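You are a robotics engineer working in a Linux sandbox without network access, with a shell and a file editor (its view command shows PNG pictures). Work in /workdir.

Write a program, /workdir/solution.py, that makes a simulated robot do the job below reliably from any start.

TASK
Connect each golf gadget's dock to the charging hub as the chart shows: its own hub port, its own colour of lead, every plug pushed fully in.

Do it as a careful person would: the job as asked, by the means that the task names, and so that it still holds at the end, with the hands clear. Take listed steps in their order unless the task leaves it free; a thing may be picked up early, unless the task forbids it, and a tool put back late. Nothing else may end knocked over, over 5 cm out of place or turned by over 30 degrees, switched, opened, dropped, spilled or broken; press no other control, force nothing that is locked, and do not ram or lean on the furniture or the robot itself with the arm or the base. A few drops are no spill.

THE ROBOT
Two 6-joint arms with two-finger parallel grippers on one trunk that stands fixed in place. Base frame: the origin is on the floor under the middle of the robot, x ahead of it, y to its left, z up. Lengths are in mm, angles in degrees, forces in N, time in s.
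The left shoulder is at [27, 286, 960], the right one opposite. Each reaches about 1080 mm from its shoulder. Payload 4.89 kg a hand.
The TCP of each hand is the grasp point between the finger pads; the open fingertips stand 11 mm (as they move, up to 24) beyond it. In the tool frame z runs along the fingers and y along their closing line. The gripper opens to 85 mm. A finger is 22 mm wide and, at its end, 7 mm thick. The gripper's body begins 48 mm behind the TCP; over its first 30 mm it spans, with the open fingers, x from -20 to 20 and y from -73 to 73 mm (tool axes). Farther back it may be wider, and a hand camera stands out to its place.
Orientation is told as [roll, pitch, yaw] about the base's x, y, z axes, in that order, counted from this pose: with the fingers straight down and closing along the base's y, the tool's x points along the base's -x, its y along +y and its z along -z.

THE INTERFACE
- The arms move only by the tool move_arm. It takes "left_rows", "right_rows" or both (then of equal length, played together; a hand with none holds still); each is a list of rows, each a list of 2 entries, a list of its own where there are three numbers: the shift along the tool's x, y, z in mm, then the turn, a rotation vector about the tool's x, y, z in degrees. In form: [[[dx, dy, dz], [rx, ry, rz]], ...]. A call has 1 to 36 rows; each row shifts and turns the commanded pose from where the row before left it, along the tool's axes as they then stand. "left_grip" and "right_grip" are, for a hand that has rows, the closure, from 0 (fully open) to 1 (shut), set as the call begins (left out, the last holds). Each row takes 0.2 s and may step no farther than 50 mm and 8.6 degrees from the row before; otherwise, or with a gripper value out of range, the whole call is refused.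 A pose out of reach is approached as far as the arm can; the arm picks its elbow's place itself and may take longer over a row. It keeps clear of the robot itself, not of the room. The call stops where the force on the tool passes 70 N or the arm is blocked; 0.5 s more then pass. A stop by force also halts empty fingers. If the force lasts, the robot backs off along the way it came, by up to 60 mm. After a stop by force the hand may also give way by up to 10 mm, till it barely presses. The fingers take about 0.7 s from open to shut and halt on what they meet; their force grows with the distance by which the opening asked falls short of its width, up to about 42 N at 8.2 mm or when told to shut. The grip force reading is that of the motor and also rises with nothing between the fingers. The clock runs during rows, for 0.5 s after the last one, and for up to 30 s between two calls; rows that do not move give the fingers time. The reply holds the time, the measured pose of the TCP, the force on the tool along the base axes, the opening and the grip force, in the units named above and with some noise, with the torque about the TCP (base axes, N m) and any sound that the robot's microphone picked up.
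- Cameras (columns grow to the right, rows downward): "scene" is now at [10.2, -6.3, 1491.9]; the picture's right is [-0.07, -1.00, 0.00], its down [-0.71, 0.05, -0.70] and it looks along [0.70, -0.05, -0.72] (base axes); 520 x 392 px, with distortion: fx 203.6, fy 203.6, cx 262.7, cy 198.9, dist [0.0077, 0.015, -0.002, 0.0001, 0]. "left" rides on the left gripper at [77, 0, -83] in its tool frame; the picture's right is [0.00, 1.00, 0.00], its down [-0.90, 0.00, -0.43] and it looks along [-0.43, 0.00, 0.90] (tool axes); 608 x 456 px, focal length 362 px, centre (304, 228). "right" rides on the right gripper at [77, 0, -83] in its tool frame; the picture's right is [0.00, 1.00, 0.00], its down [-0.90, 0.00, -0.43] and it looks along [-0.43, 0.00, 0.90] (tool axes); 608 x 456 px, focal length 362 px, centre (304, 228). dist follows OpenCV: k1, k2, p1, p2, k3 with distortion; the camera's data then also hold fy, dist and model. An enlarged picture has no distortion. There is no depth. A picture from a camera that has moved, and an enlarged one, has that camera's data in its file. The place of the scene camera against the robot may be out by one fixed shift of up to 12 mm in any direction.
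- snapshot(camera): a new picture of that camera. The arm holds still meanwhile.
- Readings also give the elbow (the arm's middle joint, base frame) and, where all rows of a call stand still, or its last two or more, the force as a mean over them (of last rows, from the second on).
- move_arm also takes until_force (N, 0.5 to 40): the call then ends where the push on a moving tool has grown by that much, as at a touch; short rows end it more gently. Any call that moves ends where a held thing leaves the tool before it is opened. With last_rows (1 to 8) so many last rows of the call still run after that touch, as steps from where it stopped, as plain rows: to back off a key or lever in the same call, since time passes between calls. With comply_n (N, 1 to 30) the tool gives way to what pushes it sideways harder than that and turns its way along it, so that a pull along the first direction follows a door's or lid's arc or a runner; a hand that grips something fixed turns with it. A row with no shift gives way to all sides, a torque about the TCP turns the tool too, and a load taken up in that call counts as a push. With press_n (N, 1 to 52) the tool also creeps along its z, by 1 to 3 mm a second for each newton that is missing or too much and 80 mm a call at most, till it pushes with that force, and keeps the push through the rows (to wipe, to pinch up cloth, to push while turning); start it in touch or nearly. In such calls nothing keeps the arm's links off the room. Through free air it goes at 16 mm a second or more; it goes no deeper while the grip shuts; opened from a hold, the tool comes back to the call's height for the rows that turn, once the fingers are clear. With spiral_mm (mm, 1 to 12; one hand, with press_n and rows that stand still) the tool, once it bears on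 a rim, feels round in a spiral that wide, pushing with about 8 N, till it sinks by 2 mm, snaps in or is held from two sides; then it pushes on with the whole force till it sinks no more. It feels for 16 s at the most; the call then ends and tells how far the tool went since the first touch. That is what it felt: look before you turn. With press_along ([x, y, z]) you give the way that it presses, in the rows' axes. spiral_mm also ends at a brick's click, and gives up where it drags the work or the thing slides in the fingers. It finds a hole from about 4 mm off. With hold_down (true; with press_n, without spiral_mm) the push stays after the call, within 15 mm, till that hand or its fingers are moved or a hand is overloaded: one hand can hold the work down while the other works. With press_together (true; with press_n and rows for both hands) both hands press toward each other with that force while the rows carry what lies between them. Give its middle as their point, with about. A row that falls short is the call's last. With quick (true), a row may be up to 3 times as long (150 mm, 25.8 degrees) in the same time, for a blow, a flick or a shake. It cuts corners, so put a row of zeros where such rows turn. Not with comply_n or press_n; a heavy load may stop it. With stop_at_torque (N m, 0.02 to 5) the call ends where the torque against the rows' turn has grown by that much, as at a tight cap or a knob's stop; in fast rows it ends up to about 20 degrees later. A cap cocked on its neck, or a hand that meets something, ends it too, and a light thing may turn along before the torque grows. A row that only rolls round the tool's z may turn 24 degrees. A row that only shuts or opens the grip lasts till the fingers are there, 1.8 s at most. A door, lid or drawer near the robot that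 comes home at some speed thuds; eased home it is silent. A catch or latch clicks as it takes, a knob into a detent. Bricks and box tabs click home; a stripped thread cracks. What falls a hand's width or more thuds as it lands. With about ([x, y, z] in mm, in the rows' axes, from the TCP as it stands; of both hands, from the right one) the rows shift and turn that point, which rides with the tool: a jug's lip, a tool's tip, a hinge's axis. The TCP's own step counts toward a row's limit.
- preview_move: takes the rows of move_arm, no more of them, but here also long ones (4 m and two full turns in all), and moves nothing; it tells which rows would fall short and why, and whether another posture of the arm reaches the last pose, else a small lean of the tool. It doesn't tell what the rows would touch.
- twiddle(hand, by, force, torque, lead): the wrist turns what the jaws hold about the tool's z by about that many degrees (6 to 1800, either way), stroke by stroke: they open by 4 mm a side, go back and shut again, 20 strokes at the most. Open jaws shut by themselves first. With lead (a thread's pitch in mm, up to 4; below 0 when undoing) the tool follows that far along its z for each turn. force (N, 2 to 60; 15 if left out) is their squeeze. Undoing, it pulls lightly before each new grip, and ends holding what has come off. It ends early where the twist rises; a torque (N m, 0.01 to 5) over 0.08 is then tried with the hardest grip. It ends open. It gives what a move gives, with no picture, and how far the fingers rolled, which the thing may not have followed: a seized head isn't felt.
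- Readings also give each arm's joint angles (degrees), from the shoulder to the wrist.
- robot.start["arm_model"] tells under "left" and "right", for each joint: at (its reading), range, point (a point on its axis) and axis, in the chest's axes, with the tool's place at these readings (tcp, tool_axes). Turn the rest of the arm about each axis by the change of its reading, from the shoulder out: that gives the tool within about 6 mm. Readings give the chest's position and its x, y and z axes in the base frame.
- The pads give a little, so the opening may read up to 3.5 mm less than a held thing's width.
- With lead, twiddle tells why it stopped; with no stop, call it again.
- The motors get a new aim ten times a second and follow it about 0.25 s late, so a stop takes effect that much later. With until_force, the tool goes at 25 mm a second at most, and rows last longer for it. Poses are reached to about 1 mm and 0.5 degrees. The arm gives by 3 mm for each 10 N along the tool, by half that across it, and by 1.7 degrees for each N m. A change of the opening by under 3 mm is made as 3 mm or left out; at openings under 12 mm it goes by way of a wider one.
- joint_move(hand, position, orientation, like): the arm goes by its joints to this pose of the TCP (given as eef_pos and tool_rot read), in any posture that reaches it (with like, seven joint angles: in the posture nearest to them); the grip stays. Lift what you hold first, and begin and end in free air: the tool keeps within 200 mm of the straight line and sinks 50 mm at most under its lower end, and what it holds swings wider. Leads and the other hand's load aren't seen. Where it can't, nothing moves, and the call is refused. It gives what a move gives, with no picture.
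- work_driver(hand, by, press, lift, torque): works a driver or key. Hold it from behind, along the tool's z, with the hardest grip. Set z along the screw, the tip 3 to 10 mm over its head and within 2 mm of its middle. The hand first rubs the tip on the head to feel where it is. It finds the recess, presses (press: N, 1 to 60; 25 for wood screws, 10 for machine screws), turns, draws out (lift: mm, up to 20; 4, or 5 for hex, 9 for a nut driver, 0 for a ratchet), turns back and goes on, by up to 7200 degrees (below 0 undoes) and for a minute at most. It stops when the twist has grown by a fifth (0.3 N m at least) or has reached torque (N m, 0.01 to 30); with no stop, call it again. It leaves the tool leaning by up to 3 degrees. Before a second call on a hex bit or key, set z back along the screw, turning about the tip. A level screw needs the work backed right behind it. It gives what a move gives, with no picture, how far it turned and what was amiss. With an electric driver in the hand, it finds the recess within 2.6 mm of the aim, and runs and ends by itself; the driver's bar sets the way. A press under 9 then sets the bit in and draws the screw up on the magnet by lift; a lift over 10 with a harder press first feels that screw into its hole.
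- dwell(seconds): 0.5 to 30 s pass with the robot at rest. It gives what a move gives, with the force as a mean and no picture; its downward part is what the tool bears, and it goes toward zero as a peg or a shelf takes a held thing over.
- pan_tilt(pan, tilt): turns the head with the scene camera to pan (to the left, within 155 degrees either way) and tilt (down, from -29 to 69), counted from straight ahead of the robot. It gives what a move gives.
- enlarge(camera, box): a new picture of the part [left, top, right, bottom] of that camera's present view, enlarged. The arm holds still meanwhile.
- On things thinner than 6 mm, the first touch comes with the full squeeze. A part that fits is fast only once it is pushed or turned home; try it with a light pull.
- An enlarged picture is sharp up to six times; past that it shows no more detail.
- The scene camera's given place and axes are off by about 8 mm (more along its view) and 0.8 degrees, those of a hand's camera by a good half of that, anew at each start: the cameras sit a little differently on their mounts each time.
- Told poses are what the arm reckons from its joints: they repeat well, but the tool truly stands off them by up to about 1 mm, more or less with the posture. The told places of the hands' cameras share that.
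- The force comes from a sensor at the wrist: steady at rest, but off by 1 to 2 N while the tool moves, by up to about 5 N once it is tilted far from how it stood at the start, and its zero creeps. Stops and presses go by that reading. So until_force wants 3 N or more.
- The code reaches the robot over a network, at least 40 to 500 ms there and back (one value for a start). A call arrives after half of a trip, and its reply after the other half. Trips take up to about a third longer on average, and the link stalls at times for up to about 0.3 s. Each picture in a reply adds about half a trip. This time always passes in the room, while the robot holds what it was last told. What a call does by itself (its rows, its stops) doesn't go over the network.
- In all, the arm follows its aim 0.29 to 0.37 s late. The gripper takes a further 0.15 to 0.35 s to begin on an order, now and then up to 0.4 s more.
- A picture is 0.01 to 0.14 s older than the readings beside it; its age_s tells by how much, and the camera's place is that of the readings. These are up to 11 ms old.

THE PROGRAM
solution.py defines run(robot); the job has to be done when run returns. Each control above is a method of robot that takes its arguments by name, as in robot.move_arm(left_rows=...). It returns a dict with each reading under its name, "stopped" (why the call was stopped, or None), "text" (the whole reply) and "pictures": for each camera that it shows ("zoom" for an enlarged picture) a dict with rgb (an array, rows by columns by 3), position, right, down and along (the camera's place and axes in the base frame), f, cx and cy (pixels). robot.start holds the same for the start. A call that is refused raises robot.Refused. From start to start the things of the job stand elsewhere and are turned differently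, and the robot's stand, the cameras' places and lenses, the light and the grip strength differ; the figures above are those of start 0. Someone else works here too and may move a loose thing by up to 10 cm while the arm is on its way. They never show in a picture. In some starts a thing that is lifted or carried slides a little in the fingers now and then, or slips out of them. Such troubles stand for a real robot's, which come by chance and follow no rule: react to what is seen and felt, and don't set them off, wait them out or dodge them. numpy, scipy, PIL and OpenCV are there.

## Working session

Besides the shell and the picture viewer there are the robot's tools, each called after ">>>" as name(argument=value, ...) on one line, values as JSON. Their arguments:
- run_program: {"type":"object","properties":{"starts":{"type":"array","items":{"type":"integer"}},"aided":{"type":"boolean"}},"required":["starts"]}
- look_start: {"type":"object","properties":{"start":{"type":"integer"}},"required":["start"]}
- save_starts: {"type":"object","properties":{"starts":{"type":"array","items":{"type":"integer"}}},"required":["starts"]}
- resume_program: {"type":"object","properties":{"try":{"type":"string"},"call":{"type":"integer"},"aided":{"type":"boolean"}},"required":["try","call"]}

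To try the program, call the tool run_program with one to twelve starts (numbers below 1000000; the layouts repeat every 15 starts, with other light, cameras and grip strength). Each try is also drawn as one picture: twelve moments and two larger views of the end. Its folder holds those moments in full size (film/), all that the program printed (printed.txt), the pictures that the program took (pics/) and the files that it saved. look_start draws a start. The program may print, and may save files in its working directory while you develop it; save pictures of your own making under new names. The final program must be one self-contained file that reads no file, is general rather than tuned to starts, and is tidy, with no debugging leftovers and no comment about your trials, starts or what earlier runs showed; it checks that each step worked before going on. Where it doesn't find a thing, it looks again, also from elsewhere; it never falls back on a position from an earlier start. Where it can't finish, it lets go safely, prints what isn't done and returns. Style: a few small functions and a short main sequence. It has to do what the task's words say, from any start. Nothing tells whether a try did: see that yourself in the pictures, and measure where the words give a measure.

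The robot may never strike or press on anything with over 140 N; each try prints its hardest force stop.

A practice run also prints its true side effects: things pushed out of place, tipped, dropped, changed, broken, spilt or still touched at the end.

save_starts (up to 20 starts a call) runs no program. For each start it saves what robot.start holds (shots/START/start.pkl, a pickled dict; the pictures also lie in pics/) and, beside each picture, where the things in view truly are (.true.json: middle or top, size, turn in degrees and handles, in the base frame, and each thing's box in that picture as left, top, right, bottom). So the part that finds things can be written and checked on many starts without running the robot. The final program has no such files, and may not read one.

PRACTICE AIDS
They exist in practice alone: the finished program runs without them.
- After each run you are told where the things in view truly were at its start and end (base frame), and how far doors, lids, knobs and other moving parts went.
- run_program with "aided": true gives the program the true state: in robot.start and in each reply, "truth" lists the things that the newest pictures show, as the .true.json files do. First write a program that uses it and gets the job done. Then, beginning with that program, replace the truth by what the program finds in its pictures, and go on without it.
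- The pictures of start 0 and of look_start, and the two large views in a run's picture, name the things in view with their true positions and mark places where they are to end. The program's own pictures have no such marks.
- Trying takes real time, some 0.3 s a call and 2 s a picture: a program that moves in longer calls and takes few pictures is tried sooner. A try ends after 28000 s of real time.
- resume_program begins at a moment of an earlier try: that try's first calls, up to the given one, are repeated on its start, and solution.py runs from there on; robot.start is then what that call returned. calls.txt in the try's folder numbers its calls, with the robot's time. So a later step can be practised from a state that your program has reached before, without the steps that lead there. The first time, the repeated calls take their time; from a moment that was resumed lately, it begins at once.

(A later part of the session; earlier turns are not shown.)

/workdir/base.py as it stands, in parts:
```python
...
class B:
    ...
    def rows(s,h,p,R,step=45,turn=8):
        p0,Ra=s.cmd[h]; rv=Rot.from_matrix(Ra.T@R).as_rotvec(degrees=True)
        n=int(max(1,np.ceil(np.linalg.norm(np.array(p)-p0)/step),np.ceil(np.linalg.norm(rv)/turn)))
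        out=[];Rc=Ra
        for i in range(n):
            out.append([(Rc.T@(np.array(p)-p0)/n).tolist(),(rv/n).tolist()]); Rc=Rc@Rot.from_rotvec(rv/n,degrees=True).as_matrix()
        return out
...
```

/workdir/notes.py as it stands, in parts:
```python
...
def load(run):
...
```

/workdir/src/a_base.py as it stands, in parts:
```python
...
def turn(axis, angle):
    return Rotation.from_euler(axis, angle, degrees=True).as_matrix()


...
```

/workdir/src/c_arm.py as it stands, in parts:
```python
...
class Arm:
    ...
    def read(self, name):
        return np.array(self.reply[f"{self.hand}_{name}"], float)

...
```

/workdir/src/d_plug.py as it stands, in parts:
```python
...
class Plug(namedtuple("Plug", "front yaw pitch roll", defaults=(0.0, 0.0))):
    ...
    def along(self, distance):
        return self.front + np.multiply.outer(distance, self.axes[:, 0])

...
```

>>> run_program(starts=[0,5,7,8,11,14], aided=true)

```text
start 0: the program ran to its end; ended at 1668 s after 484 calls; force stops 0; side effects: none; picture: runs/011_start0/film.png
truly, at the start (base frame, mm): red lead middle [758.0, 269.0, 742.0]; red plug middle [657.0, 326.0, 746.0], turned -108.0 degrees; red plug middle [643.0, 281.0, 746.0], turned -108.0 degrees; green lead middle [854.0, -318.0, 744.0]; green plug middle [737.0, -331.0, 746.0], turned -71.0 degrees; green plug middle [739.0, -369.0, 746.0], turned -70.0 degrees; blue lead middle [862.0, 345.0, 743.0]; blue plug middle [754.0, 404.0, 746.0], turned -108.0 degrees; blue plug middle [740.0, 360.0, 746.0], turned -108.0 degrees; purple lead middle [853.0, -251.0, 743.0]; purple plug middle [735.0, -220.0, 746.0], turned -94.0 degrees; purple plug middle [731.0, -267.0, 746.0], turned -94.0 degrees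; yellow lead middle [911.0, -439.0, 743.0]; yellow plug middle [802.0, -495.0, 746.0], turned -74.0 degrees
truly, at the end (base frame, mm): red lead middle [664.0, 146.0, 763.0]; red plug middle [724.0, 45.0, 761.0], turned 88.0 degrees; red plug middle [809.0, 213.0, 815.0], turned 91.0 degrees; green lead middle [660.0, 125.0, 778.0]; green plug middle [725.0, 128.0, 761.0], turned 91.0 degrees; green plug middle [809.0, 116.0, 817.0], turned -91.0 degrees; blue lead middle [665.0, 31.0, 762.0]; blue plug middle [724.0, -40.0, 761.0], turned 90.0 degrees; blue plug middle [809.0, 30.0, 815.0], turned 88.0 degrees; purple lead middle [660.0, -9.0, 767.0]; purple plug middle [809.0, -55.0, 816.0], turned 88.0 degrees; purple plug middle [723.0, 86.0, 762.0], turned 89.0 degrees; yellow lead middle [663.0, -98.0, 762.0]; yellow plug middle [809.0, -139.0, 816.0], turned 89.0 degrees; yellow plug middle [724.0, 2.0, 761.0], turned 91.0 degrees
empty []

start 5: the program ran to its end; ended at 2223 s after 635 calls; force stops 1, the hardest at 82 N; side effects: none; picture: runs/011_start5/film.png
truly, at the start (base frame, mm): red lead middle [773.0, 408.0, 743.0]; red plug middle [655.0, 377.0, 746.0], turned -63.0 degrees; red plug middle [674.0, 334.0, 746.0], turned -64.0 degrees; green lead middle [776.0, -226.0, 746.0]; green plug middle [654.0, -198.0, 746.0], turned -84.0 degrees; green plug middle [659.0, -245.0, 746.0], turned -84.0 degrees; blue lead middle [834.0, 430.0, 744.0]; blue plug middle [733.0, 489.0, 746.0], turned -106.0 degrees; blue plug middle [706.0, 444.0, 747.0], turned -105.0 degrees; purple lead middle [852.0, -220.0, 743.0]; purple plug middle [782.0, -120.0, 746.0], turned -100.0 degrees; purple plug middle [774.0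, -166.0, 746.0], turned -100.0 degrees; yellow lead middle [766.0, -268.0, 743.0]; yellow plug middle [656.0, -323.0, 746.0], turned -53.0 degrees; yellow plug middle [685.0, -360.0, 746.0], turned -53.0 degrees
truly, at the end (base frame, mm): red lead middle [670.0, 161.0, 764.0]; red plug middle [809.0, 213.0, 816.0], turned -90.0 degrees; red plug middle [725.0, 44.0, 761.0], turned 89.0 degrees; green lead middle [661.0, 94.0, 772.0]; green plug middle [809.0, 116.0, 817.0], turned 91.0 degrees; green plug middle [724.0, 128.0, 761.0], turned 90.0 degrees; blue lead middle [668.0, 36.0, 766.0]; blue plug middle [809.0, 30.0, 816.0], turned -90.0 degrees; blue plug middle [725.0, -40.0, 761.0], turned 90.0 degrees; purple lead middle [668.0, 25.0, 770.0]; purple plug middle [808.0, -56.0, 817.0], turned 89.0 degrees; purple plug middle [724.0, 86.0, 761.0], turned 90.0 degrees; yellow lead middle [635.0, -86.0, 744.0]; yellow plug middle [772.0, -145.0, 746.0], turned 76.0 degrees; yellow plug middle [725.0, 2.0, 761.0], turned 91.0 degrees
empty []

start 7: the program ran to its end; ended at 1234 s after 364 calls; force stops 0; side effects: none; picture: runs/011_start7/film.png
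truly, at the start (base frame, mm): red lead middle [807.0, 311.0, 743.0]; red plug middle [684.0, 314.0, 746.0], turned -80.0 degrees; red plug middle [692.0, 268.0, 746.0], turned -80.0 degrees; green lead middle [784.0, -305.0, 743.0]; green plug middle [665.0, -333.0, 746.0], turned -66.0 degrees; green plug middle [684.0, -376.0, 746.0], turned -66.0 degrees; blue lead middle [780.0, 456.0, 743.0]; blue plug middle [657.0, 453.0, 746.0], turned -78.0 degrees; blue plug middle [667.0, 407.0, 746.0], turned -78.0 degrees; purple lead middle [760.0, -58.0, 766.0]; purple plug middle [665.0, -113.0, 746.0], turned -57.0 degrees; purple plug middle [690.0, -152.0, 746.0], turned -57.0 degrees; yellow lead middle [858.0, -299.0, 744.0]; yellow plug middle [739.0, -326.0, 746.0], turned -67.0 degrees; yellow plug middle [758.0, -369.0, 746.0], turned -66.0 degrees
truly, at the end (base frame, mm): red lead middle [672.0, 163.0, 764.0]; red plug middle [809.0, 213.0, 816.0], turned -90.0 degrees; red plug middle [724.0, 44.0, 761.0], turned 89.0 degrees; green lead middle [659.0, 126.0, 776.0]; green plug middle [724.0, 128.0, 761.0], turned 90.0 degrees; green plug middle [810.0, 116.0, 816.0], turned -91.0 degrees; blue lead middle [677.0, 43.0, 765.0]; blue plug middle [809.0, 30.0, 816.0], turned -90.0 degrees; blue plug middle [724.0, -40.0, 761.0], turned 90.0 degrees; purple lead middle [664.0, -12.0, 769.0]; purple plug middle [725.0, 86.0, 761.0], turned 90.0 degrees; purple plug middle [809.0, -55.0, 816.0], turned -92.0 degrees; yellow lead middle [672.0, -96.0, 765.0]; yellow plug middle [808.0, -139.0, 816.0], turned 112.0 degrees; yellow plug middle [724.0, 2.0, 761.0], turned -90.0 degrees
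empty []

start 8: the program ran to its end; ended at 1131 s after 356 calls; force stops 0; side effects: none; picture: runs/011_start8/film.png
truly, at the start (base frame, mm): red lead middle [824.0, 293.0, 743.0]; red plug middle [707.0, 303.0, 746.0], turned -95.0 degrees; red plug middle [703.0, 256.0, 746.0], turned -95.0 degrees; green lead middle [782.0, -317.0, 743.0]; green plug middle [659.0, -338.0, 746.0], turned -70.0 degrees; green plug middle [680.0, -381.0, 746.0], turned -71.0 degrees; blue lead middle [766.0, 382.0, 743.0]; blue plug middle [686.0, 475.0, 746.0], turned -128.0 degrees; blue plug middle [657.0, 438.0, 746.0], turned -128.0 degrees; purple lead middle [1015.0, -186.0, 743.0]; purple plug middle [896.0, -218.0, 746.0], turned -64.0 degrees; purple plug middle [917.0, -260.0, 746.0], turned -64.0 degrees; yellow lead middle [870.0, -338.0, 744.0]; yellow plug middle [747.0, -347.0, 746.0], turned -73.0 degrees; yellow plug middle [762.0, -392.0, 746.0], turned -73.0 degrees
truly, at the end (base frame, mm): red lead middle [662.0, 148.0, 765.0]; red plug middle [724.0, 44.0, 761.0], turned 89.0 degrees; red plug middle [809.0, 213.0, 816.0], turned 90.0 degrees; green lead middle [660.0, 127.0, 776.0]; green plug middle [725.0, 128.0, 761.0], turned 91.0 degrees; green plug middle [809.0, 117.0, 816.0], turned -92.0 degrees; blue lead middle [664.0, 29.0, 764.0]; blue plug middle [725.0, -40.0, 761.0], turned 90.0 degrees; blue plug middle [810.0, 30.0, 816.0], turned 90.0 degrees; purple lead middle [674.0, 7.0, 774.0]; purple plug middle [725.0, 86.0, 761.0], turned -43.0 degrees; purple plug middle [810.0, -57.0, 816.0], turned 92.0 degrees; yellow lead middle [662.0, -97.0, 765.0]; yellow plug middle [809.0, -139.0, 816.0],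 turned 90.0 degrees; yellow plug middle [724.0, 2.0, 761.0], turned 91.0 degrees
empty []

start 11: the program ran to its end; ended at 1890 s after 492 calls; force stops 0; side effects: none; picture: runs/011_start11/film.png
truly, at the start (base frame, mm): red lead middle [1000.0, 270.0, 743.0]; red plug middle [891.0, 327.0, 746.0], turned -107.0 degrees; red plug middle [878.0, 282.0, 746.0], turned -106.0 degrees; green lead middle [767.0, -305.0, 745.0]; green plug middle [653.0, -260.0, 746.0], turned -69.0 degrees; green plug middle [670.0, -304.0, 746.0], turned -69.0 degrees; blue lead middle [994.0, 392.0, 743.0]; blue plug middle [877.0, 428.0, 746.0], turned -96.0 degrees; blue plug middle [872.0, 381.0, 746.0], turned -96.0 degrees; purple lead middle [958.0, -250.0, 743.0]; purple plug middle [834.0, -208.0, 746.0], turned -103.0 degrees; purple plug middle [845.0, -256.0, 746.0], turned -99.0 degrees; yellow lead middle [946.0, -326.0, 743.0]; yellow plug middle [828.0, -295.0, 746.0], turned -93.0 degrees; yellow plug middle [823.0, -343.0, 746.0], turned -93.0 degrees
truly, at the end (base frame, mm): red lead middle [668.0, 155.0, 760.0]; red plug middle [724.0, 44.0, 761.0], turned 90.0 degrees; red plug middle [809.0, 213.0, 815.0], turned 90.0 degrees; green lead middle [700.0, 114.0, 785.0]; green plug middle [809.0, 117.0, 816.0], turned -103.0 degrees; green plug middle [724.0, 128.0, 761.0], turned 90.0 degrees; blue lead middle [665.0, 33.0, 765.0]; blue plug middle [724.0, -40.0, 761.0], turned 90.0 degrees; blue plug middle [810.0, 30.0, 816.0], turned 90.0 degrees; purple lead middle [660.0, 2.0, 766.0]; purple plug middle [808.0, -56.0, 816.0], turned 89.0 degrees; purple plug middle [724.0, 86.0, 761.0], turned 84.0 degrees;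 yellow lead middle [659.0, -88.0, 775.0]; yellow plug middle [810.0, -138.0, 816.0], turned 88.0 degrees; yellow plug middle [724.0, 2.0, 761.0], turned 91.0 degrees
empty []

start 14: the program ran to its end; ended at 1507 s after 507 calls; force stops 0; side effects: none; picture: runs/011_start14/film.png
truly, at the start (base frame, mm): red lead middle [818.0, 347.0, 743.0]; red plug middle [697.0, 381.0, 746.0], turned -85.0 degrees; red plug middle [702.0, 334.0, 746.0], turned -85.0 degrees; green lead middle [760.0, -359.0, 743.0]; green plug middle [650.0, -311.0, 746.0], turned -108.0 degrees; green plug middle [635.0, -356.0, 746.0], turned -108.0 degrees; blue lead middle [891.0, 430.0, 743.0]; blue plug middle [769.0, 431.0, 746.0], turned -80.0 degrees; blue plug middle [777.0, 385.0, 746.0], turned -80.0 degrees; purple lead middle [816.0, -83.0, 764.0]; purple plug middle [764.0, -138.0, 746.0], turned -82.0 degrees; purple plug middle [770.0, -184.0, 746.0], turned -82.0 degrees; yellow lead middle [858.0, -304.0, 743.0]; yellow plug middle [736.0, -294.0, 746.0], turned -84.0 degrees; yellow plug middle [741.0, -341.0, 746.0], turned -84.0 degrees
truly, at the end (base frame, mm): red lead middle [677.0, 159.0, 769.0]; red plug middle [809.0, 213.0, 815.0], turned -106.0 degrees; red plug middle [724.0, 45.0, 760.0], turned 88.0 degrees; green lead middle [659.0, 120.0, 776.0]; green plug middle [724.0, 128.0, 761.0], turned 90.0 degrees; green plug middle [809.0, 117.0, 816.0], turned -93.0 degrees; blue lead middle [669.0, 39.0, 764.0]; blue plug middle [808.0, 30.0, 815.0], turned -91.0 degrees; blue plug middle [724.0, -40.0, 761.0], turned 90.0 degrees; purple lead middle [685.0, -11.0, 772.0]; purple plug middle [724.0, 86.0, 762.0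], turned 91.0 degrees; purple plug middle [809.0, -56.0, 817.0], turned 90.0 degrees; yellow lead middle [676.0, -91.0, 770.0]; yellow plug middle [725.0, 2.0, 761.0], turned 91.0 degrees; yellow plug middle [809.0, -139.0, 815.0], turned -55.0 degrees
empty []
```

```bash
cd /workdir; cat > summ.py <<'E'
import sys,re,glob
for d in sys.argv[1:]:
    out=[];cur=None
    for l in open(d+'/debug.txt'):
        l=l.rstrip()
        if l.startswith('=='):
            w=l.split(); cur=[w[1][0]+w[2]+':']; out.append(cur)
        elif cur is None:
            if l.startswith(' rest'): out.append(['(clear)'])
        elif l.startswith(' choices []'): cur.append('N')
        elif l.startswith(' take'): cur.append('T' if l.endswith(' 0') else 'Tb')
        elif l.startswith('   hover'):
            if float(l.split()[-1])<0.75: cur.append('h'+l.split()[-1])
        elif l.startswith('   inspect'):
            v=eval(l[l.index('['):l.index(']')+1]); cur.append(f'i{v[0]:+.0f}' if float(l.split()[-1])>=0.5 else 'i?'+l.split()[-1])
        elif l.startswith(' rest'): cur.append('R')
        elif l.startswith('   push'): cur.append('p')
        elif l.startswith('   snapped'): cur.append('S'+l.split()[1])
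        elif l.startswith('   seated'):
            v=eval(l[l.index('['):l.index(']')+1]); cur.append(f'g{v[0]:+.1f}/'+l.split()[-1])
        elif l.startswith(' FAILED'): cur.append('FAIL')
        elif l.startswith('Traceback'): cur.append('CRASH')
        elif l.startswith('real'): out.append(['real',l.split()[1]])
        elif l.startswith('  #') and 'STOP' in l:
            if 'force=12' in l: cur.append('snag' if 'force on' in l else 'lost')
            elif 'force=8' in l: cur.append('touch')
            elif 'force=20' in l: cur.append('upstop')
            elif 'force=' not in l and 'press' not in l: cur.append('HARD')
    print(d[5:],' | '.join(' '.join(c) for c in out)); print()
E
python3 summ.py runs/011_start*; grep -h -A2 " far" runs/011_start{0,7}/debug.txt | grep far | head -3; grep -hE "^ far|hang" runs/011_start{0,7,8}/debug.txt | grep -vE "hang \[-?[0-9]\.|hang \[1[0-9]\." | head -40
```

```text
011_start0 r2: T i-0 i-2 p S24 g+3.3/0.9 | r5: T i+0 i-1 p S24 g+1.5/1.0 | y3: T i-0 i+1 p p p snag FAIL R | y3: T i+1 i+0 p S24 g+2.9/0.8 | y9: T i+0 i+1 p p p snag FAIL R | y9: T i+0 i-2 p p p snag FAIL R | y9: T i+1 i-0 p S24 g+1.8/0.9 | b4: T i+1 i-2 p S24 g+3.3/0.9 | b7: T i+0 i-0 p p p snag FAIL R | b7: T i+1 i-1 p p p snag FAIL R | b7: T i+0 i-1 p p p S48 g+1.3/0.9 | p1: T touch | p1: T i+1 i+1 p S24 g+2.9/0.8 | p8: T i+2 i-1 p S24 g+1.2/1.0 | g0: T i+0 i+0 p S24 g+5.2/0.8 | g6: T i-4 R | g6: T i+0 i-0 p p p snag FAIL R | g6: T i+2 i-0 p p p S48 g+1.5/1.0 | real 2465.2

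011_start11 r2: Tb i+0 R | r2: T i-1 i+1 p S24 g+0.5/1.0 | r5: T i+0 i-0 p S24 g+1.5/1.0 | y3: T i+4 i-1 p S24 g+0.2/1.0 | y9: T i+1 i-0 p p p snag FAIL R | y9: T i+1 i+1 p p S36 g+1.7/1.0 | b4: T i+0 i+2 p S24 g+0.2/1.0 | b7: T i-1 i+0 p p p i+2 p p p FAIL R | b7: T i+2 i+1 p p p snag FAIL R | b7: T h0.7 i+0 i+3 p p p i+2 p p p FAIL R | b7: T h0.7 i+0 i+0 p p p snag FAIL R | b7: T i-1 i-0 p p S36 g+1.1/1.0 | p1: T touch | p1: T i+2 R | p1: T i-1 i-1 p p S36 g+5.3/0.7 | p8: T i+1 i+2 p S24 g+6.7/0.6 | g0: T h0.7 i-0 i+1 p S24 g+0.5/0.9 | g6: T i+0 i+1 p p p snag FAIL R | g6: T i+3 i+1 p p S36 g+1.1/1.0 | real 2999.9

011_start14 r2: T i-0 i+1 p S24 g+4.8/0.8 | r5: T i+1 i-0 p p p S48 g+0.9/0.9 | y3: T i+1 i-1 p S24 g+2.8/0.9 | y9: T i+1 i-1 p S24 g+1.7/0.9 | b4: T h0.7 i+1 i-0 p S24 g-0.3/1.0 | b7: T i+1 i-1 p p p i-1 p S24 g+0.2/0.9 | p1: T touch | p1: Tb h0.6 i-1 R snag snag | p1: Tb h0.3 | p1: Tb h0.5 | p1: Tb h0.5 | p1: Tb i-1 R | p1: N T h0.6 i+1 i-0 p S24 g+3.5/0.9 | p8: N N N N | p8: N N N N | p8: N N N N | p8: i+4 i-3 p S24 g+0.1/0.9 | p8: T i+0 i-1 p S24 g+1.0/1.0 | g0: T i+1 i-1 p p p snag FAIL R | g0: T h0.7 i+1 i-0 p S24 g+0.9/1.0 | g6: T i+1 i-2 p p p snag FAIL R | g6: T i-6 i+6 p p S36 g+1.8/0.8 | real 2261.4

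011_start5 r2: T i-0 i+0 p S24 g+0.2/1.0 | r5: T i+2 i-1 p p p snag FAIL R | r5: T i+2 i-1 p S24 g-0.2/0.9 | y3: T i+0 i-0 p S24 g+2.8/0.8 | y9: T i?0.4 R | y9: T i+1 i+0 p p p snag FAIL R | y9: T i+1 i-1 p p p snag FAIL R | y9: T i+1 i-1 p p p snag FAIL R | y9: T i+0 i-0 p p p snag FAIL R | y9: T i+0 i-0 p p p snag FAIL R | y9: T i+1 i-0 p p p snag FAIL R | y9: T i+1 i-2 p p p snag FAIL R | y9: T i+1 i-1 p p p snag FAIL R | y9: T i+0 i-0 p p p snag FAIL R | y9: T i-0 i-1 p p p i+0 p p S36 g+1.8/1.0 | b4: T i+2 i-0 p S24 g+3.3/0.8 | b7: T i+1 i-1 p S24 g+0.9/1.0 | p1: T HARD touch | p1: T i+2 i+1 p S24 g-0.1/0.9 | p8: T i+0 i+0 p p p snag FAIL R | p8: T i+0 i-0 p p S36 g+0.8/1.0 | g0: T touch | g0: T touch | g0: T i+1 i+1 p S24 g+0.4/0.9 | g6: T i+1 i-1 p p S36 g+1.5/1.0 | real 3179.0

011_start7 (clear) | r2: T i+2 i+2 p S24 g+0.6/1.0 | r5: T i+0 i-0 p p p S48 g+0.9/1.0 | y3: T i+0 i+0 p p p snag FAIL R | y3: T i+0 i+0 p S24 g+0.4/1.0 | y9: T i+2 i-1 p p p S48 g+0.5/1.0 | b4: T h0.7 i+0 i+2 p S24 g+3.0/0.9 | b7: T i+1 i+1 p S24 g+1.2/1.0 | p1: T i+0 i-1 p S24 g+0.4/1.0 | p8: T i+1 i-0 p p p snag FAIL R | p8: T i+1 i+0 p S24 g+0.8/1.0 | g0: T i-0 i-0 p S24 g+0.1/0.9 | g6: T i+1 i-0 p p S36 g+1.2/1.0 | real 1845.8

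011_start8 r2: T i+0 i+0 p S24 g+2.2/0.9 | r5: T i-1 i+0 p S24 g+1.2/1.0 | y3: T i-0 i+0 p S24 g+2.4/0.8 | y9: T touch i+2 i+0 p S24 g+0.6/1.0 | b4: T i+1 i+1 p S24 g-0.6/1.0 | b7: T i+2 i-4 p p p snag FAIL R | b7: T h0.6 i+1 i+4 p p p S48 g+0.6/1.0 | p1: Tb i-2 R | p1: T i+1 i+0 p S24 g-0.0/1.0 | p8: T i+0 i+3 p p p S48 g+0.7/1.0 | g0: T h0.7 i+1 i+2 p S24 g+0.1/0.9 | g6: T i+0 i+1 p p p snag FAIL R | g6: T i+3 i+2 p S24 g+1.4/1.0 | real 1701.5

 far [-68.5, 343.5, 6.5] 86.2
  #55 t=155 l 16 l_force=6 [713.1, 43.7, 781.6] [-0.1, -11.7, -0.1] F [-0.7, 1.0, -0.4] w 12.8 STOP ["row 10 (left hand): the force on the tool changed by as much as was asked; the commanded pose now lies on the row's line, as far a"]
  #77 t=207 l 17 l_force=6 [795.7, 212.5, 837.9] [0.2, -24.9, -0.2] F [0.7, 2.6, -1.3] w 12.8 STOP ["row 13 (left hand): the force on the tool changed by as much as was asked; the commanded pose now lies on the row's line, as far a"]
 far [-68.5, 343.5, 6.5] 86.2
      hang [-68.5, -11.0, -423.0] 6 z 784.0
  #55 t=155 l 16 l_force=6 [713.1, 43.7, 781.6] [-0.1, -11.7, -0.1] F [-0.7, 1.0, -0.4] w 12.8 STOP ["row 10 (left hand): the force on the tool changed by as much as was asked; the commanded pose now lies on the row's line, as far a"]
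  #77 t=207 l 17 l_force=6 [795.7, 212.5, 837.9] [0.2, -24.9, -0.2] F [0.7, 2.6, -1.3] w 12.8 STOP ["row 13 (left hand): the force on the tool changed by as much as was asked; the commanded pose now lies on the row's line, as far a"]
 far [-70.6, -383.5, 8.1] -86.8
      hang [-58.3, 2.8, -419.2] 3 z 789.0
  #105 t=295 r 16 l_force=6 [712.6, 2.0, 780.3] [0.2, -11.6, 0.0] F [0.5, 0.7, -0.4] w 12.8 STOP ["row 9 (right hand): the force on the tool changed by as much as was asked; the commanded pose now lies on the row's line, as far a"]
  #109 t=327 r 3 l_force=12 [723.4, 2.0, 782.9] [-0.4, 4.0, 0.6] F [-7.4, -0.6, 3.0] w 12.8 STOP ["row 2 (right hand): the force on the tool changed by as much as was asked; the commanded pose now lies on the row's line, as far a"]
 far [50.3, -520.2, 8.1] -58.0
      hang [27.4, -45.5, -427.7] 4 z 781.0
  #115 t=383 r 9 l_force=6 [642.1, -240.2, 769.7] [0.0, -11.3, 123.8] F [-0.4, 0.2, 0.8] w 12.8 STOP ["row 9 (right hand): the force on the tool changed by as much as was asked; the commanded pose now lies on the row's line, as far a"]
 far [-70.5, -383.5, 8.1] -86.5
      hang [-67.3, 2.4, -415.8] 11 z 791.0
  #138 t=463 r 16 l_force=6 [715.5, 2.1, 780.5] [-0.1, -11.6, -0.1] F [1.7, 1.3, -1.3] w 12.8 STOP ["row 12 (right hand): the force on the tool changed by as much as was asked; the commanded pose now lies on the row's line, as far "]
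  #159 t=509 r 16 l_force=6 [792.6, -138.6, 835.8] [-0.1, -26.5, -0.3] F [1.6, 1.7, -1.2] w 12.8 STOP ["row 12 (right hand): the force on the tool changed by as much as was asked; the commanded pose now lies on the row's line, as far "]
  #163 t=561 r 3 l_force=12 [804.4, -133.8, 838.6] [-8.4, -15.6, -2.6] F [-8.7, 0.7, 2.5] w 12.8 STOP ["row 2 (right hand): the force on the tool changed by as much as was asked; the commanded pose now lies on the row's line, as far a"]
  #188 t=624 r 16 l_force=6 [790.7, -138.2, 835.0] [-0.6, -30.8, -0.3] F [0.2, -0.1, -0.9] w 12.8 STOP ["row 9 (right hand): the force on the tool changed by as much as was asked; the commanded pose now lies on the row's line, as far a"]
  #192 t=667 r 2 l_force=12 [796.1, -144.4, 837.0] [8.0, -27.6, 1.7] F [-0.4, -0.1, -0.6] w 12.8 STOP ["row 2 (right hand): the force on the tool changed by as much as was asked; the commanded pose now lies on the row's line, as far a"]
  #215 t=728 r 16 l_force=6 [791.4, -138.7, 834.4] [-0.2, -29.2, 0.1] F [1.0, 1.2, -1.2] w 12.8 STOP ["row 12 (right hand): the force on the tool changed by as much as was asked; the commanded pose now lies on the row's line, as far "]
 far [-100.6, 273.5, 6.5] 91.5
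      hang [-62.3, 3.0, -421.0] 3 z 786.0
  #243 t=819 l 17 l_force=6 [713.8, -40.4, 781.6] [0.2, -11.0, -0.3] F [1.6, 0.6, -2.9] w 12.8 STOP ["row 11 (left hand): the force on the tool changed by as much as was asked; the commanded pose now lies on the row's line, as far a"]
  #265 t=877 l 16 l_force=6 [793.9, 29.6, 837.2] [0.2, -25.4, -0.2] F [1.8, 1.7, -0.9] w 12.8 STOP ["row 13 (left hand): the force on the tool changed by as much as was asked; the commanded pose now lies on the row's line, as far a"]
  #269 t=930 l 2 l_force=12 [798.2, 29.9, 837.3] [-1.2, -26.2, 1.0] F [-0.4, 2.9, -0.9] w 12.8 STOP ["row 2 (left hand): the force on the tool changed by as much as was asked; the commanded pose now lies on the row's line, as far al"]
  #292 t=1000 l 16 l_force=6 [793.7, 29.8, 837.5] [0.0, -25.3, -0.1] F [1.4, 2.4, -0.8] w 12.8 STOP ["row 12 (left hand): the force on the tool changed by as much as was asked; the commanded pose now lies on the row's line, as far a"]
  #296 t=1031 l 4 l_force=12 [807.7, 29.6, 840.9] [1.9, -8.3, -2.3] F [-7.9, 2.8, 1.7] w 12.8 STOP ["row 2 (left hand): the force on the tool changed by as much as was asked; the commanded pose now lies on the row's line, as far al"]
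  #299 t=1053 l 9 l_force=6 [633.3, 252.2, 772.1] [-0.2, -25.4, 97.4] F [1.3, 1.6, 0.5] w 13.2 STOP ["row 9 (left hand): the force on the tool changed by as much as was asked; the commanded pose now lies on the row's line, as far al"]
  #318 t=1100 l 16 l_force=6 [792.6, 29.9, 837.5] [-0.2, -25.9, 0.0] F [0.4, 3.3, -1.6] w 12.8 STOP ["row 12 (left hand): the force on the tool changed by as much as was asked; the commanded pose now lies on the row's line, as far a"]
  #333 t=1170 r 7 l_force=8 [736.4, -219.8, 765.4] [0.1, -10.0, 176.3] F [-0.7, -0.2, 1.8] w 27.1 STOP ["row 7 (right hand): the force on the tool changed by as much as was asked; the commanded pose now lies on the row's line, as far a"]
 far [-70.4, -313.5, 8.1] -86.6
      hang [-59.8, -5.0, -417.6] 3 z 788.0
  #357 t=1253 r 17 l_force=6 [713.3, 86.1, 780.4] [0.1, -10.8, 0.0] F [0.3, 1.6, -3.1] w 12.8 STOP ["row 13 (right hand): the force on the tool changed by as much as was asked; the commanded pose now lies on the row's line, as far "]
  #380 t=1309 r 16 l_force=6 [793.3, -55.8, 834.7] [0.0, -27.9, -0.2] F [0.8, 1.2, -1.9] w 12.8 STOP ["row 12 (right hand): the force on the tool changed by as much as was asked; the commanded pose now lies on the row's line, as far "]
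 far [-27.7, -273.3, 8.1] -80.0
      hang [-62.5, 0.2, -420.0] 3 z 787.0
  #410 t=1402 r 17 l_force=6 [712.3, 128.2, 779.8] [0.0, -13.2, 0.2] F [1.5, 1.2, -3.5] w 12.8 STOP ["row 10 (right hand): the force on the tool changed by as much as was asked; the commanded pose now lies on the row's line, as far "]
  #448 t=1492 r 16 l_force=6 [793.0, 116.5, 839.5] [-0.2, -27.8, 0.3] F [2.5, 1.1, -0.8] w 12.8 STOP ["row 11 (right hand): the force on the tool changed by as much as was asked; the commanded pose now lies on the row's line, as far "]
  #452 t=1537 r 3 l_force=12 [798.4, 122.8, 842.8] [-11.3, -17.0, 0.4] F [-4.1, -0.3, 1.8] w 12.8 STOP ["row 2 (right hand): the force on the tool changed by as much as was asked; the commanded pose now lies on the row's line, as far a"]
  #476 t=1612 r 17 l_force=6 [791.8, 116.1, 837.4] [0.4, -28.8, -0.1] F [1.8, 1.0, -1.4] w 12.8 STOP ["row 13 (right hand): the force on the tool changed by as much as was asked; the commanded pose now lies on the row's line, as far "]
 far [-117.5, -522.6, 8.6] -106.1
```

```bash
cd /workdir && cat > sec.sh <<'E'
# sec.sh run pattern nth
awk -v pat="$2" -v n="$3" '/^==/{on=0} $0~pat{c++; if(c==n) on=1} on' runs/$1/debug.txt | sed -E 's/the force on the tool changed by as much as was asked.*//; s/\((left|right) hand\)//; s/the (left|right) tool went since the first touch/went/' | cut -c1-${4:-200}
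E
for a in "011_start0 yellow.9 1" "011_start0 yellow.9 2" "011_start0 blue.7 1" "011_start0 yellow.3 1"; do set -- $a; sh sec.sh $1 "== $2" $3 260 | awk '/inspect/{c++} c==2' | sed '/FAILED/q'; echo; done
```

```text
   inspect [1.0, -0.2, 0.0] 0.8
      truth [787.0, -139.0, 815.0] 0.0 92 mine [788.0, -138.9, 814.1] -0.1
  #158 t=506 r 1  [782.6, -138.2, 835.4] [0.0, -26.9, -0.2] F [0.7, 1.6, -1.1] w 12.8  
  #159 t=509 r 16 l_force=6 [792.6, -138.6, 835.8] [-0.1, -26.5, -0.3] F [1.6, 1.7, -1.2] w 12.8 STOP ["row 12 : 
   push 24 [-5.2, -0.4, -0.3]
  #160 t=526 r 3 press_n=24 iral_mm=5 [794.6, -138.3, 835.6] [-3.2, -26.7, 1.9] F [-3.8, 5.7, -2.9] w 12.8  ['went: [1.8, 0.6, -0.4]']
   push 36 [-3.1, -0.8, -0.4]
  #161 t=544 r 3 press_n=36 iral_mm=5 [797.7, -133.0, 837.8] [-8.0, -21.8, -3.3] F [-1.0, 1.6, 1.0] w 12.8 STOP ['went: [3.2, 5.4, 2.6]', 'row 3 : it sank and bears again, or is held from two sides']
   push 48 [-2.3, -0.4, -0.2]
  #162 t=560 r 3 press_n=48 iral_mm=5 [808.4, -132.8, 839.4] [-10.5, -12.3, -3.8] F [-4.5, 0.3, 3.4] w 12.8 STOP ['went: [10.6, 0.0, 1.4]', 'row 3 : it sank and bears again, or is held from two sides']
  #163 t=561 r 3 l_force=12 [804.4, -133.8, 838.6] [-8.4, -15.6, -2.6] F [-8.7, 0.7, 2.5] w 12.8 STOP ["row 2 : 
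 FAILED

   inspect [-1.6, -1.0, -0.0] 0.7
      truth [786.0, -139.0, 816.0] 0.0 93 mine [785.4, -139.5, 815.4] 0.0
  #186 t=620 r 1  [783.4, -137.8, 834.7] [0.1, -30.9, -0.1] F [0.8, 1.6, -0.9] w 12.8  
  #187 t=621 r 1  [784.3, -137.5, 835.9] [-0.4, -30.9, 0.2] F [0.6, 1.6, -0.2] w 12.8  
  #188 t=624 r 16 l_force=6 [790.7, -138.2, 835.0] [-0.6, -30.8, -0.3] F [0.2, -0.1, -0.9] w 12.8 STOP ["row 9 : 
   push 24 [-8.2, -1.0, -0.5]
  #189 t=641 r 3 press_n=24 iral_mm=5 [794.3, -140.5, 836.8] [2.1, -28.0, 0.7] F [-9.2, -0.1, 2.1] w 12.8  ['went: [3.2, -2.3, 1.8]']
   push 36 [-5.6, -1.4, 0.1]
  #190 t=658 r 3 press_n=36 iral_mm=5 [794.8, -140.9, 836.7] [5.0, -28.0, -1.2] F [-9.1, -7.0, -0.3] w 12.8  ['went: [0.5, -0.5, -0.2]']
   push 48 [-5.1, -1.0, 0.0]
  #191 t=666 r 3 press_n=48 iral_mm=5 [797.5, -145.6, 837.4] [9.7, -26.5, 2.5] F [-0.1, 2.4, 0.8] w 13.2 STOP ['went: [2.7, -4.5, 0.6]', 'row 3 : it sank and bears again, or is held from two sides']
  #192 t=667 r 2 l_force=12 [796.1, -144.4, 837.0] [8.0, -27.6, 1.7] F [-0.4, -0.1, -0.6] w 12.8 STOP ["row 2 : 
 FAILED

   inspect [-0.1, -1.0, 0.0] 0.8
      truth [785.0, 30.0, 815.0] -66.0 92 mine [785.3, 29.7, 815.3] -0.1
  #263 t=873 l 1  [784.2, 30.2, 837.7] [-0.3, -25.7, 0.0] F [-0.3, 2.2, -1.0] w 12.8  
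  #264 t=874 l 1  [783.1, 29.9, 838.0] [0.2, -25.8, -0.2] F [0.0, 2.0, -1.3] w 12.8  
  #265 t=877 l 16 l_force=6 [793.9, 29.6, 837.2] [0.2, -25.4, -0.2] F [1.8, 1.7, -0.9] w 12.8 STOP ["row 13 : 
   push 24 [-4.1, -0.4, -0.6]
  #266 t=894 l 3 press_n=24 iral_mm=5 [796.4, 30.6, 838.3] [-1.2, -23.9, 0.1] F [-3.7, -5.8, -14.3] w 13.2  ['went: [2.2, 1.1, 0.8]']
   push 36 [-2.2, 0.0, -0.1]
  #267 t=911 l 3 press_n=36 iral_mm=5 [795.7, 26.8, 836.1] [4.4, -28.2, 0.7] F [-7.5, 3.7, 4.3] w 12.8  ['went: [-0.8, -3.8, -2.4]']
   push 48 [-1.4, -0.6, -0.3]
  #268 t=928 l 3 press_n=48 iral_mm=5 [799.0, 29.8, 838.1] [-1.2, -25.1, 1.2] F [-11.0, 10.4, 0.3] w 12.8  ['went: [3.5, 2.9, 1.9]']
  #269 t=930 l 2 l_force=12 [798.2, 29.9, 837.3] [-1.2, -26.2, 1.0] F [-0.4, 2.9, -0.9] w 12.8 STOP ["row 2 : 
 FAILED

   inspect [0.8, -0.6, -0.0] 0.8
      truth [704.0, 2.0, 761.0] 0.0 91 mine [704.1, 1.5, 760.4] 0.0
  #102 t=291 r 1  [705.8, 3.3, 781.0] [0.3, -11.7, 0.0] F [0.1, 1.3, 0.1] w 12.8  
  #103 t=292 r 1  [704.7, 2.2, 779.7] [-0.2, -11.0, 0.1] F [0.7, 0.7, 0.4] w 12.8  
  #104 t=293 r 1  [705.6, 2.2, 780.9] [0.2, -11.6, 0.0] F [0.5, 0.8, -0.5] w 12.8  
  #105 t=295 r 16 l_force=6 [712.6, 2.0, 780.3] [0.2, -11.6, 0.0] F [0.5, 0.7, -0.4] w 12.8 STOP ["row 9 : 
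   push 24 [-7.7, -0.4, -0.2]
  #106 t=307 r 3 press_n=24 iral_mm=5 [718.8, 2.1, 783.7] [-1.6, -4.2, 1.8] F [-1.3, -0.5, 0.4] w 12.8 STOP ['went: [5.6, -0.2, 3.2]', 'row 3 : it sank and bears again, or is held from two sides']
   push 36 [-4.2, -0.5, 0.8]
  #107 t=315 r 3 press_n=36 iral_mm=5 [719.8, 2.1, 784.4] [-0.5, -2.0, 1.2] F [-2.5, 0.1, 0.8] w 12.8 STOP ['went: [1.0, -0.2, 0.8]', 'row 3 : it sank and bears again, or is held from two sides']
   push 48 [-4.1, -0.2, 0.8]
  #108 t=326 r 3 press_n=48 iral_mm=5 [727.8, 2.0, 783.7] [-0.6, 8.2, 0.6] F [-5.2, -1.4, 3.7] w 12.8 STOP ['went: [8.0, 0.2, -0.5]', 'row 3 : it sank and bears again, or is held from two sides']
  #109 t=327 r 3 l_force=12 [723.4, 2.0, 782.9] [-0.4, 4.0, 0.6] F [-7.4, -0.6, 3.0] w 12.8 STOP ["row 2 : 
 FAILED
```

```bash
cd /workdir && cat > t_st.py <<'E'
exec(open('notes.py').read())
for r in sorted(glob.glob(sys.argv[1])):
    N=load(r); rows={'hover':[], 'i1':[], 'i2':[], 'seated':[]}; prev=None
    for n in N:
        if not n['truth']: continue
        p=n['plug']; t=min(n['truth'],key=lambda t:np.linalg.norm(p.middle-t['centre']))
        if np.linalg.norm(p.middle-t['centre'])>15: continue
        k=n['kind']
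        if k=='inspect': k='i1' if prev=='hover' else 'i2'
        if not(k=='hover' and prev=='hover'): rows[k].append([*((p.along(-15.5)-t['centre'])@turn('z',p.yaw)),p.pitch,t['tilt']-90,p.roll,n['pose'].lean,n['n']])
        prev=n['kind']
    for k,v in rows.items():
        v=np.array(v); 
        if len(v): print(r[-7:],k,len(v),'mean',v[:,:3].mean(0),'sd',v[:,:3].std(0),'pitch err',np.round(v[:,3]-v[:,4]).astype(int).tolist() if k!='seated' else '', 'true' if k=='hover' else '',v[:,4].astype(int).tolist() if k=='hover' else '')
E
python3 t_st.py 'runs/011_start*'
```

```text
_start0 hover 17 mean [ 0.56  0.58 -0.79] sd [0.8  0.41 1.75] pitch err [-2, -1, -2, -1, -2, -3, -1, -1, -2, -1, -2, 0, -3, -3, -2, -2, -3] true [0, 0, 0, 0, -1, -4, -5, 0, 0, 0, 0, 0, -1, 0, -17, -2, -3]
_start0 i1 17 mean [ 0.8   0.81 -1.03] sd [1.15 0.48 0.98] pitch err [-2, -1, -2, -1, -2, -3, -2, -1, -2, -1, -2, -1, -2, -3, -3, -2, -3]  
_start0 i2 16 mean [ 1.02  0.16 -0.59] sd [1.08 0.41 1.03] pitch err [-2, -1, -1, -1, -2, -3, -2, -1, -2, -1, -2, -1, -2, -3, -2, -3]  
_start0 seated 10 mean [ 2.67  0.44 -0.89] sd [1.72 0.16 0.98] pitch err   
start11 hover 18 mean [ 0.71 -0.28 -0.52] sd [1.21 0.46 2.84] pitch err [2, -2, -1, 0, -1, -1, -2, -1, -2, -2, -2, -2, 8, -1, -2, -3, -2, -2] true [0, 0, 0, 0, 0, 0, 0, -3, -10, -8, -7, -6, 0, 0, -6, 0, 0, -10]
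start11 i1 18 mean [ 1.47  0.02 -0.93] sd [2.08 0.61 2.84] pitch err [2, -2, -1, -2, -1, -1, -2, -1, -2, -2, -2, -2, 12, 0, -2, -3, -2, -3]  
start11 i2 18 mean [ 2.04 -0.15  0.1 ] sd [1.79 0.32 1.87] pitch err [-2, -1, -3, -2, -1, -2, -2, 3, -2, -2, -2, -2, -1, -1, -2, -3, -2, -2]  
start11 seated 10 mean [ 2.52 -0.02 -0.66] sd [2.14 0.29 1.73] pitch err   
start14 hover 14 mean [ 1.05 -0.26  0.2 ] sd [0.84 0.99 2.49] pitch err [-1, -2, 0, -2, -1, -3, 1, 15, -3, -1, 0, -3, -2, -2] true [0, 3, 0, 0, 0, 0, 0, 0, 0, 0, 0, -5, 0, -6]
start14 i1 14 mean [ 0.86 -0.26 -0.78] sd [2.06 0.89 2.28] pitch err [-1, -2, 0, -2, -1, -3, 1, 1, -3, -1, 0, -3, -2, -6]  
start14 i2 15 mean [ 1.43 -0.12  0.29] sd [1.28 0.44 1.9 ] pitch err [0, -2, 0, -1, -1, -3, -2, -3, 0, 0, -1, 0, -3, -2, -6]  
start14 seated 11 mean [ 2.13 -0.31 -0.1 ] sd [1.35 0.42 1.14] pitch err   
_start5 hover 21 mean [ 0.9  -0.25 -0.72] sd [0.49 0.4  0.54] pitch err [-1, -1, -2, -1, -1, -1, -1, -1, -1, 0, -1, -1, -1, -1, -1, -1, 0, -2, -2, -1, -2] true [0, 0, 0, 0, -10, 0, 0, 0, 0, 0, 0, 0, -6, -4, 0, 0, 0, -1, 0, 0, -2]
_start5 i1 21 mean [ 1.7  -0.33 -1.49] sd [0.64 0.42 0.55] pitch err [-1, -1, -2, -1, -1, -1, -1, -1, -1, 0, -1, -1, -2, -1, -1, -1, -1, -3, -2, -2, -3]  
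_start5 i2 22 mean [ 1.68 -0.33 -0.9 ] sd [0.97 0.3  0.59] pitch err [-1, -2, -2, -4, 0, -4, -1, 0, -1, 0, -1, -1, -1, -1, -12, -3, -1, 0, -3, -2, -5, -2]  
_start5 seated 10 mean [ 1.37 -0.39 -0.93] sd [0.85 0.18 0.51] pitch err   
_start7 hover 13 mean [ 0.86 -0.4  -0.54] sd [0.51 0.56 1.16] pitch err [-2, -1, -2, -1, 0, -2, 0, -2, -2, -2, -2, -2, -3] true [0, 0, 0, 0, 0, 7, 0, 0, -6, 0, 0, 0, -1]
_start7 i1 13 mean [ 1.52 -0.35 -1.32] sd [0.91 0.49 1.04] pitch err [-2, -1, -2, -1, 0, -1, 0, -2, -2, -2, -2, -2, -3]  
_start7 i2 12 mean [ 1.9  -0.65 -0.81] sd [1.33 0.4  1.16] pitch err [-1, -2, -1, 0, -1, 0, -2, -2, -2, -3, -2, -3]  
_start7 seated 10 mean [ 1.95 -0.49 -0.92] sd [1.02 0.29 0.94] pitch err   
_start8 hover 13 mean [ 0.37 -1.05 -1.63] sd [0.74 0.61 1.73] pitch err [0, -1, -2, -1, -2, 0, -2, 5, -1, -3, -2, -3, -3] true [0, 0, 0, 0, 0, -3, -10, 0, 0, -10, 0, -1, -4]
_start8 i1 13 mean [ 0.84 -0.65 -2.17] sd [1.91 0.55 1.67] pitch err [0, -1, -2, -1, -2, -1, -2, 5, -1, -3, -2, -3, -3]  
_start8 i2 12 mean [ 2.   -0.12 -1.68] sd [2.46 0.61 1.69] pitch err [0, -2, -2, -2, -2, -1, -2, -1, -2, -2, -3, -3]  
_start8 seated 10 mean [ 0.66 -0.21 -1.93] sd [1.44 0.44 1.58] pitch err   
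```

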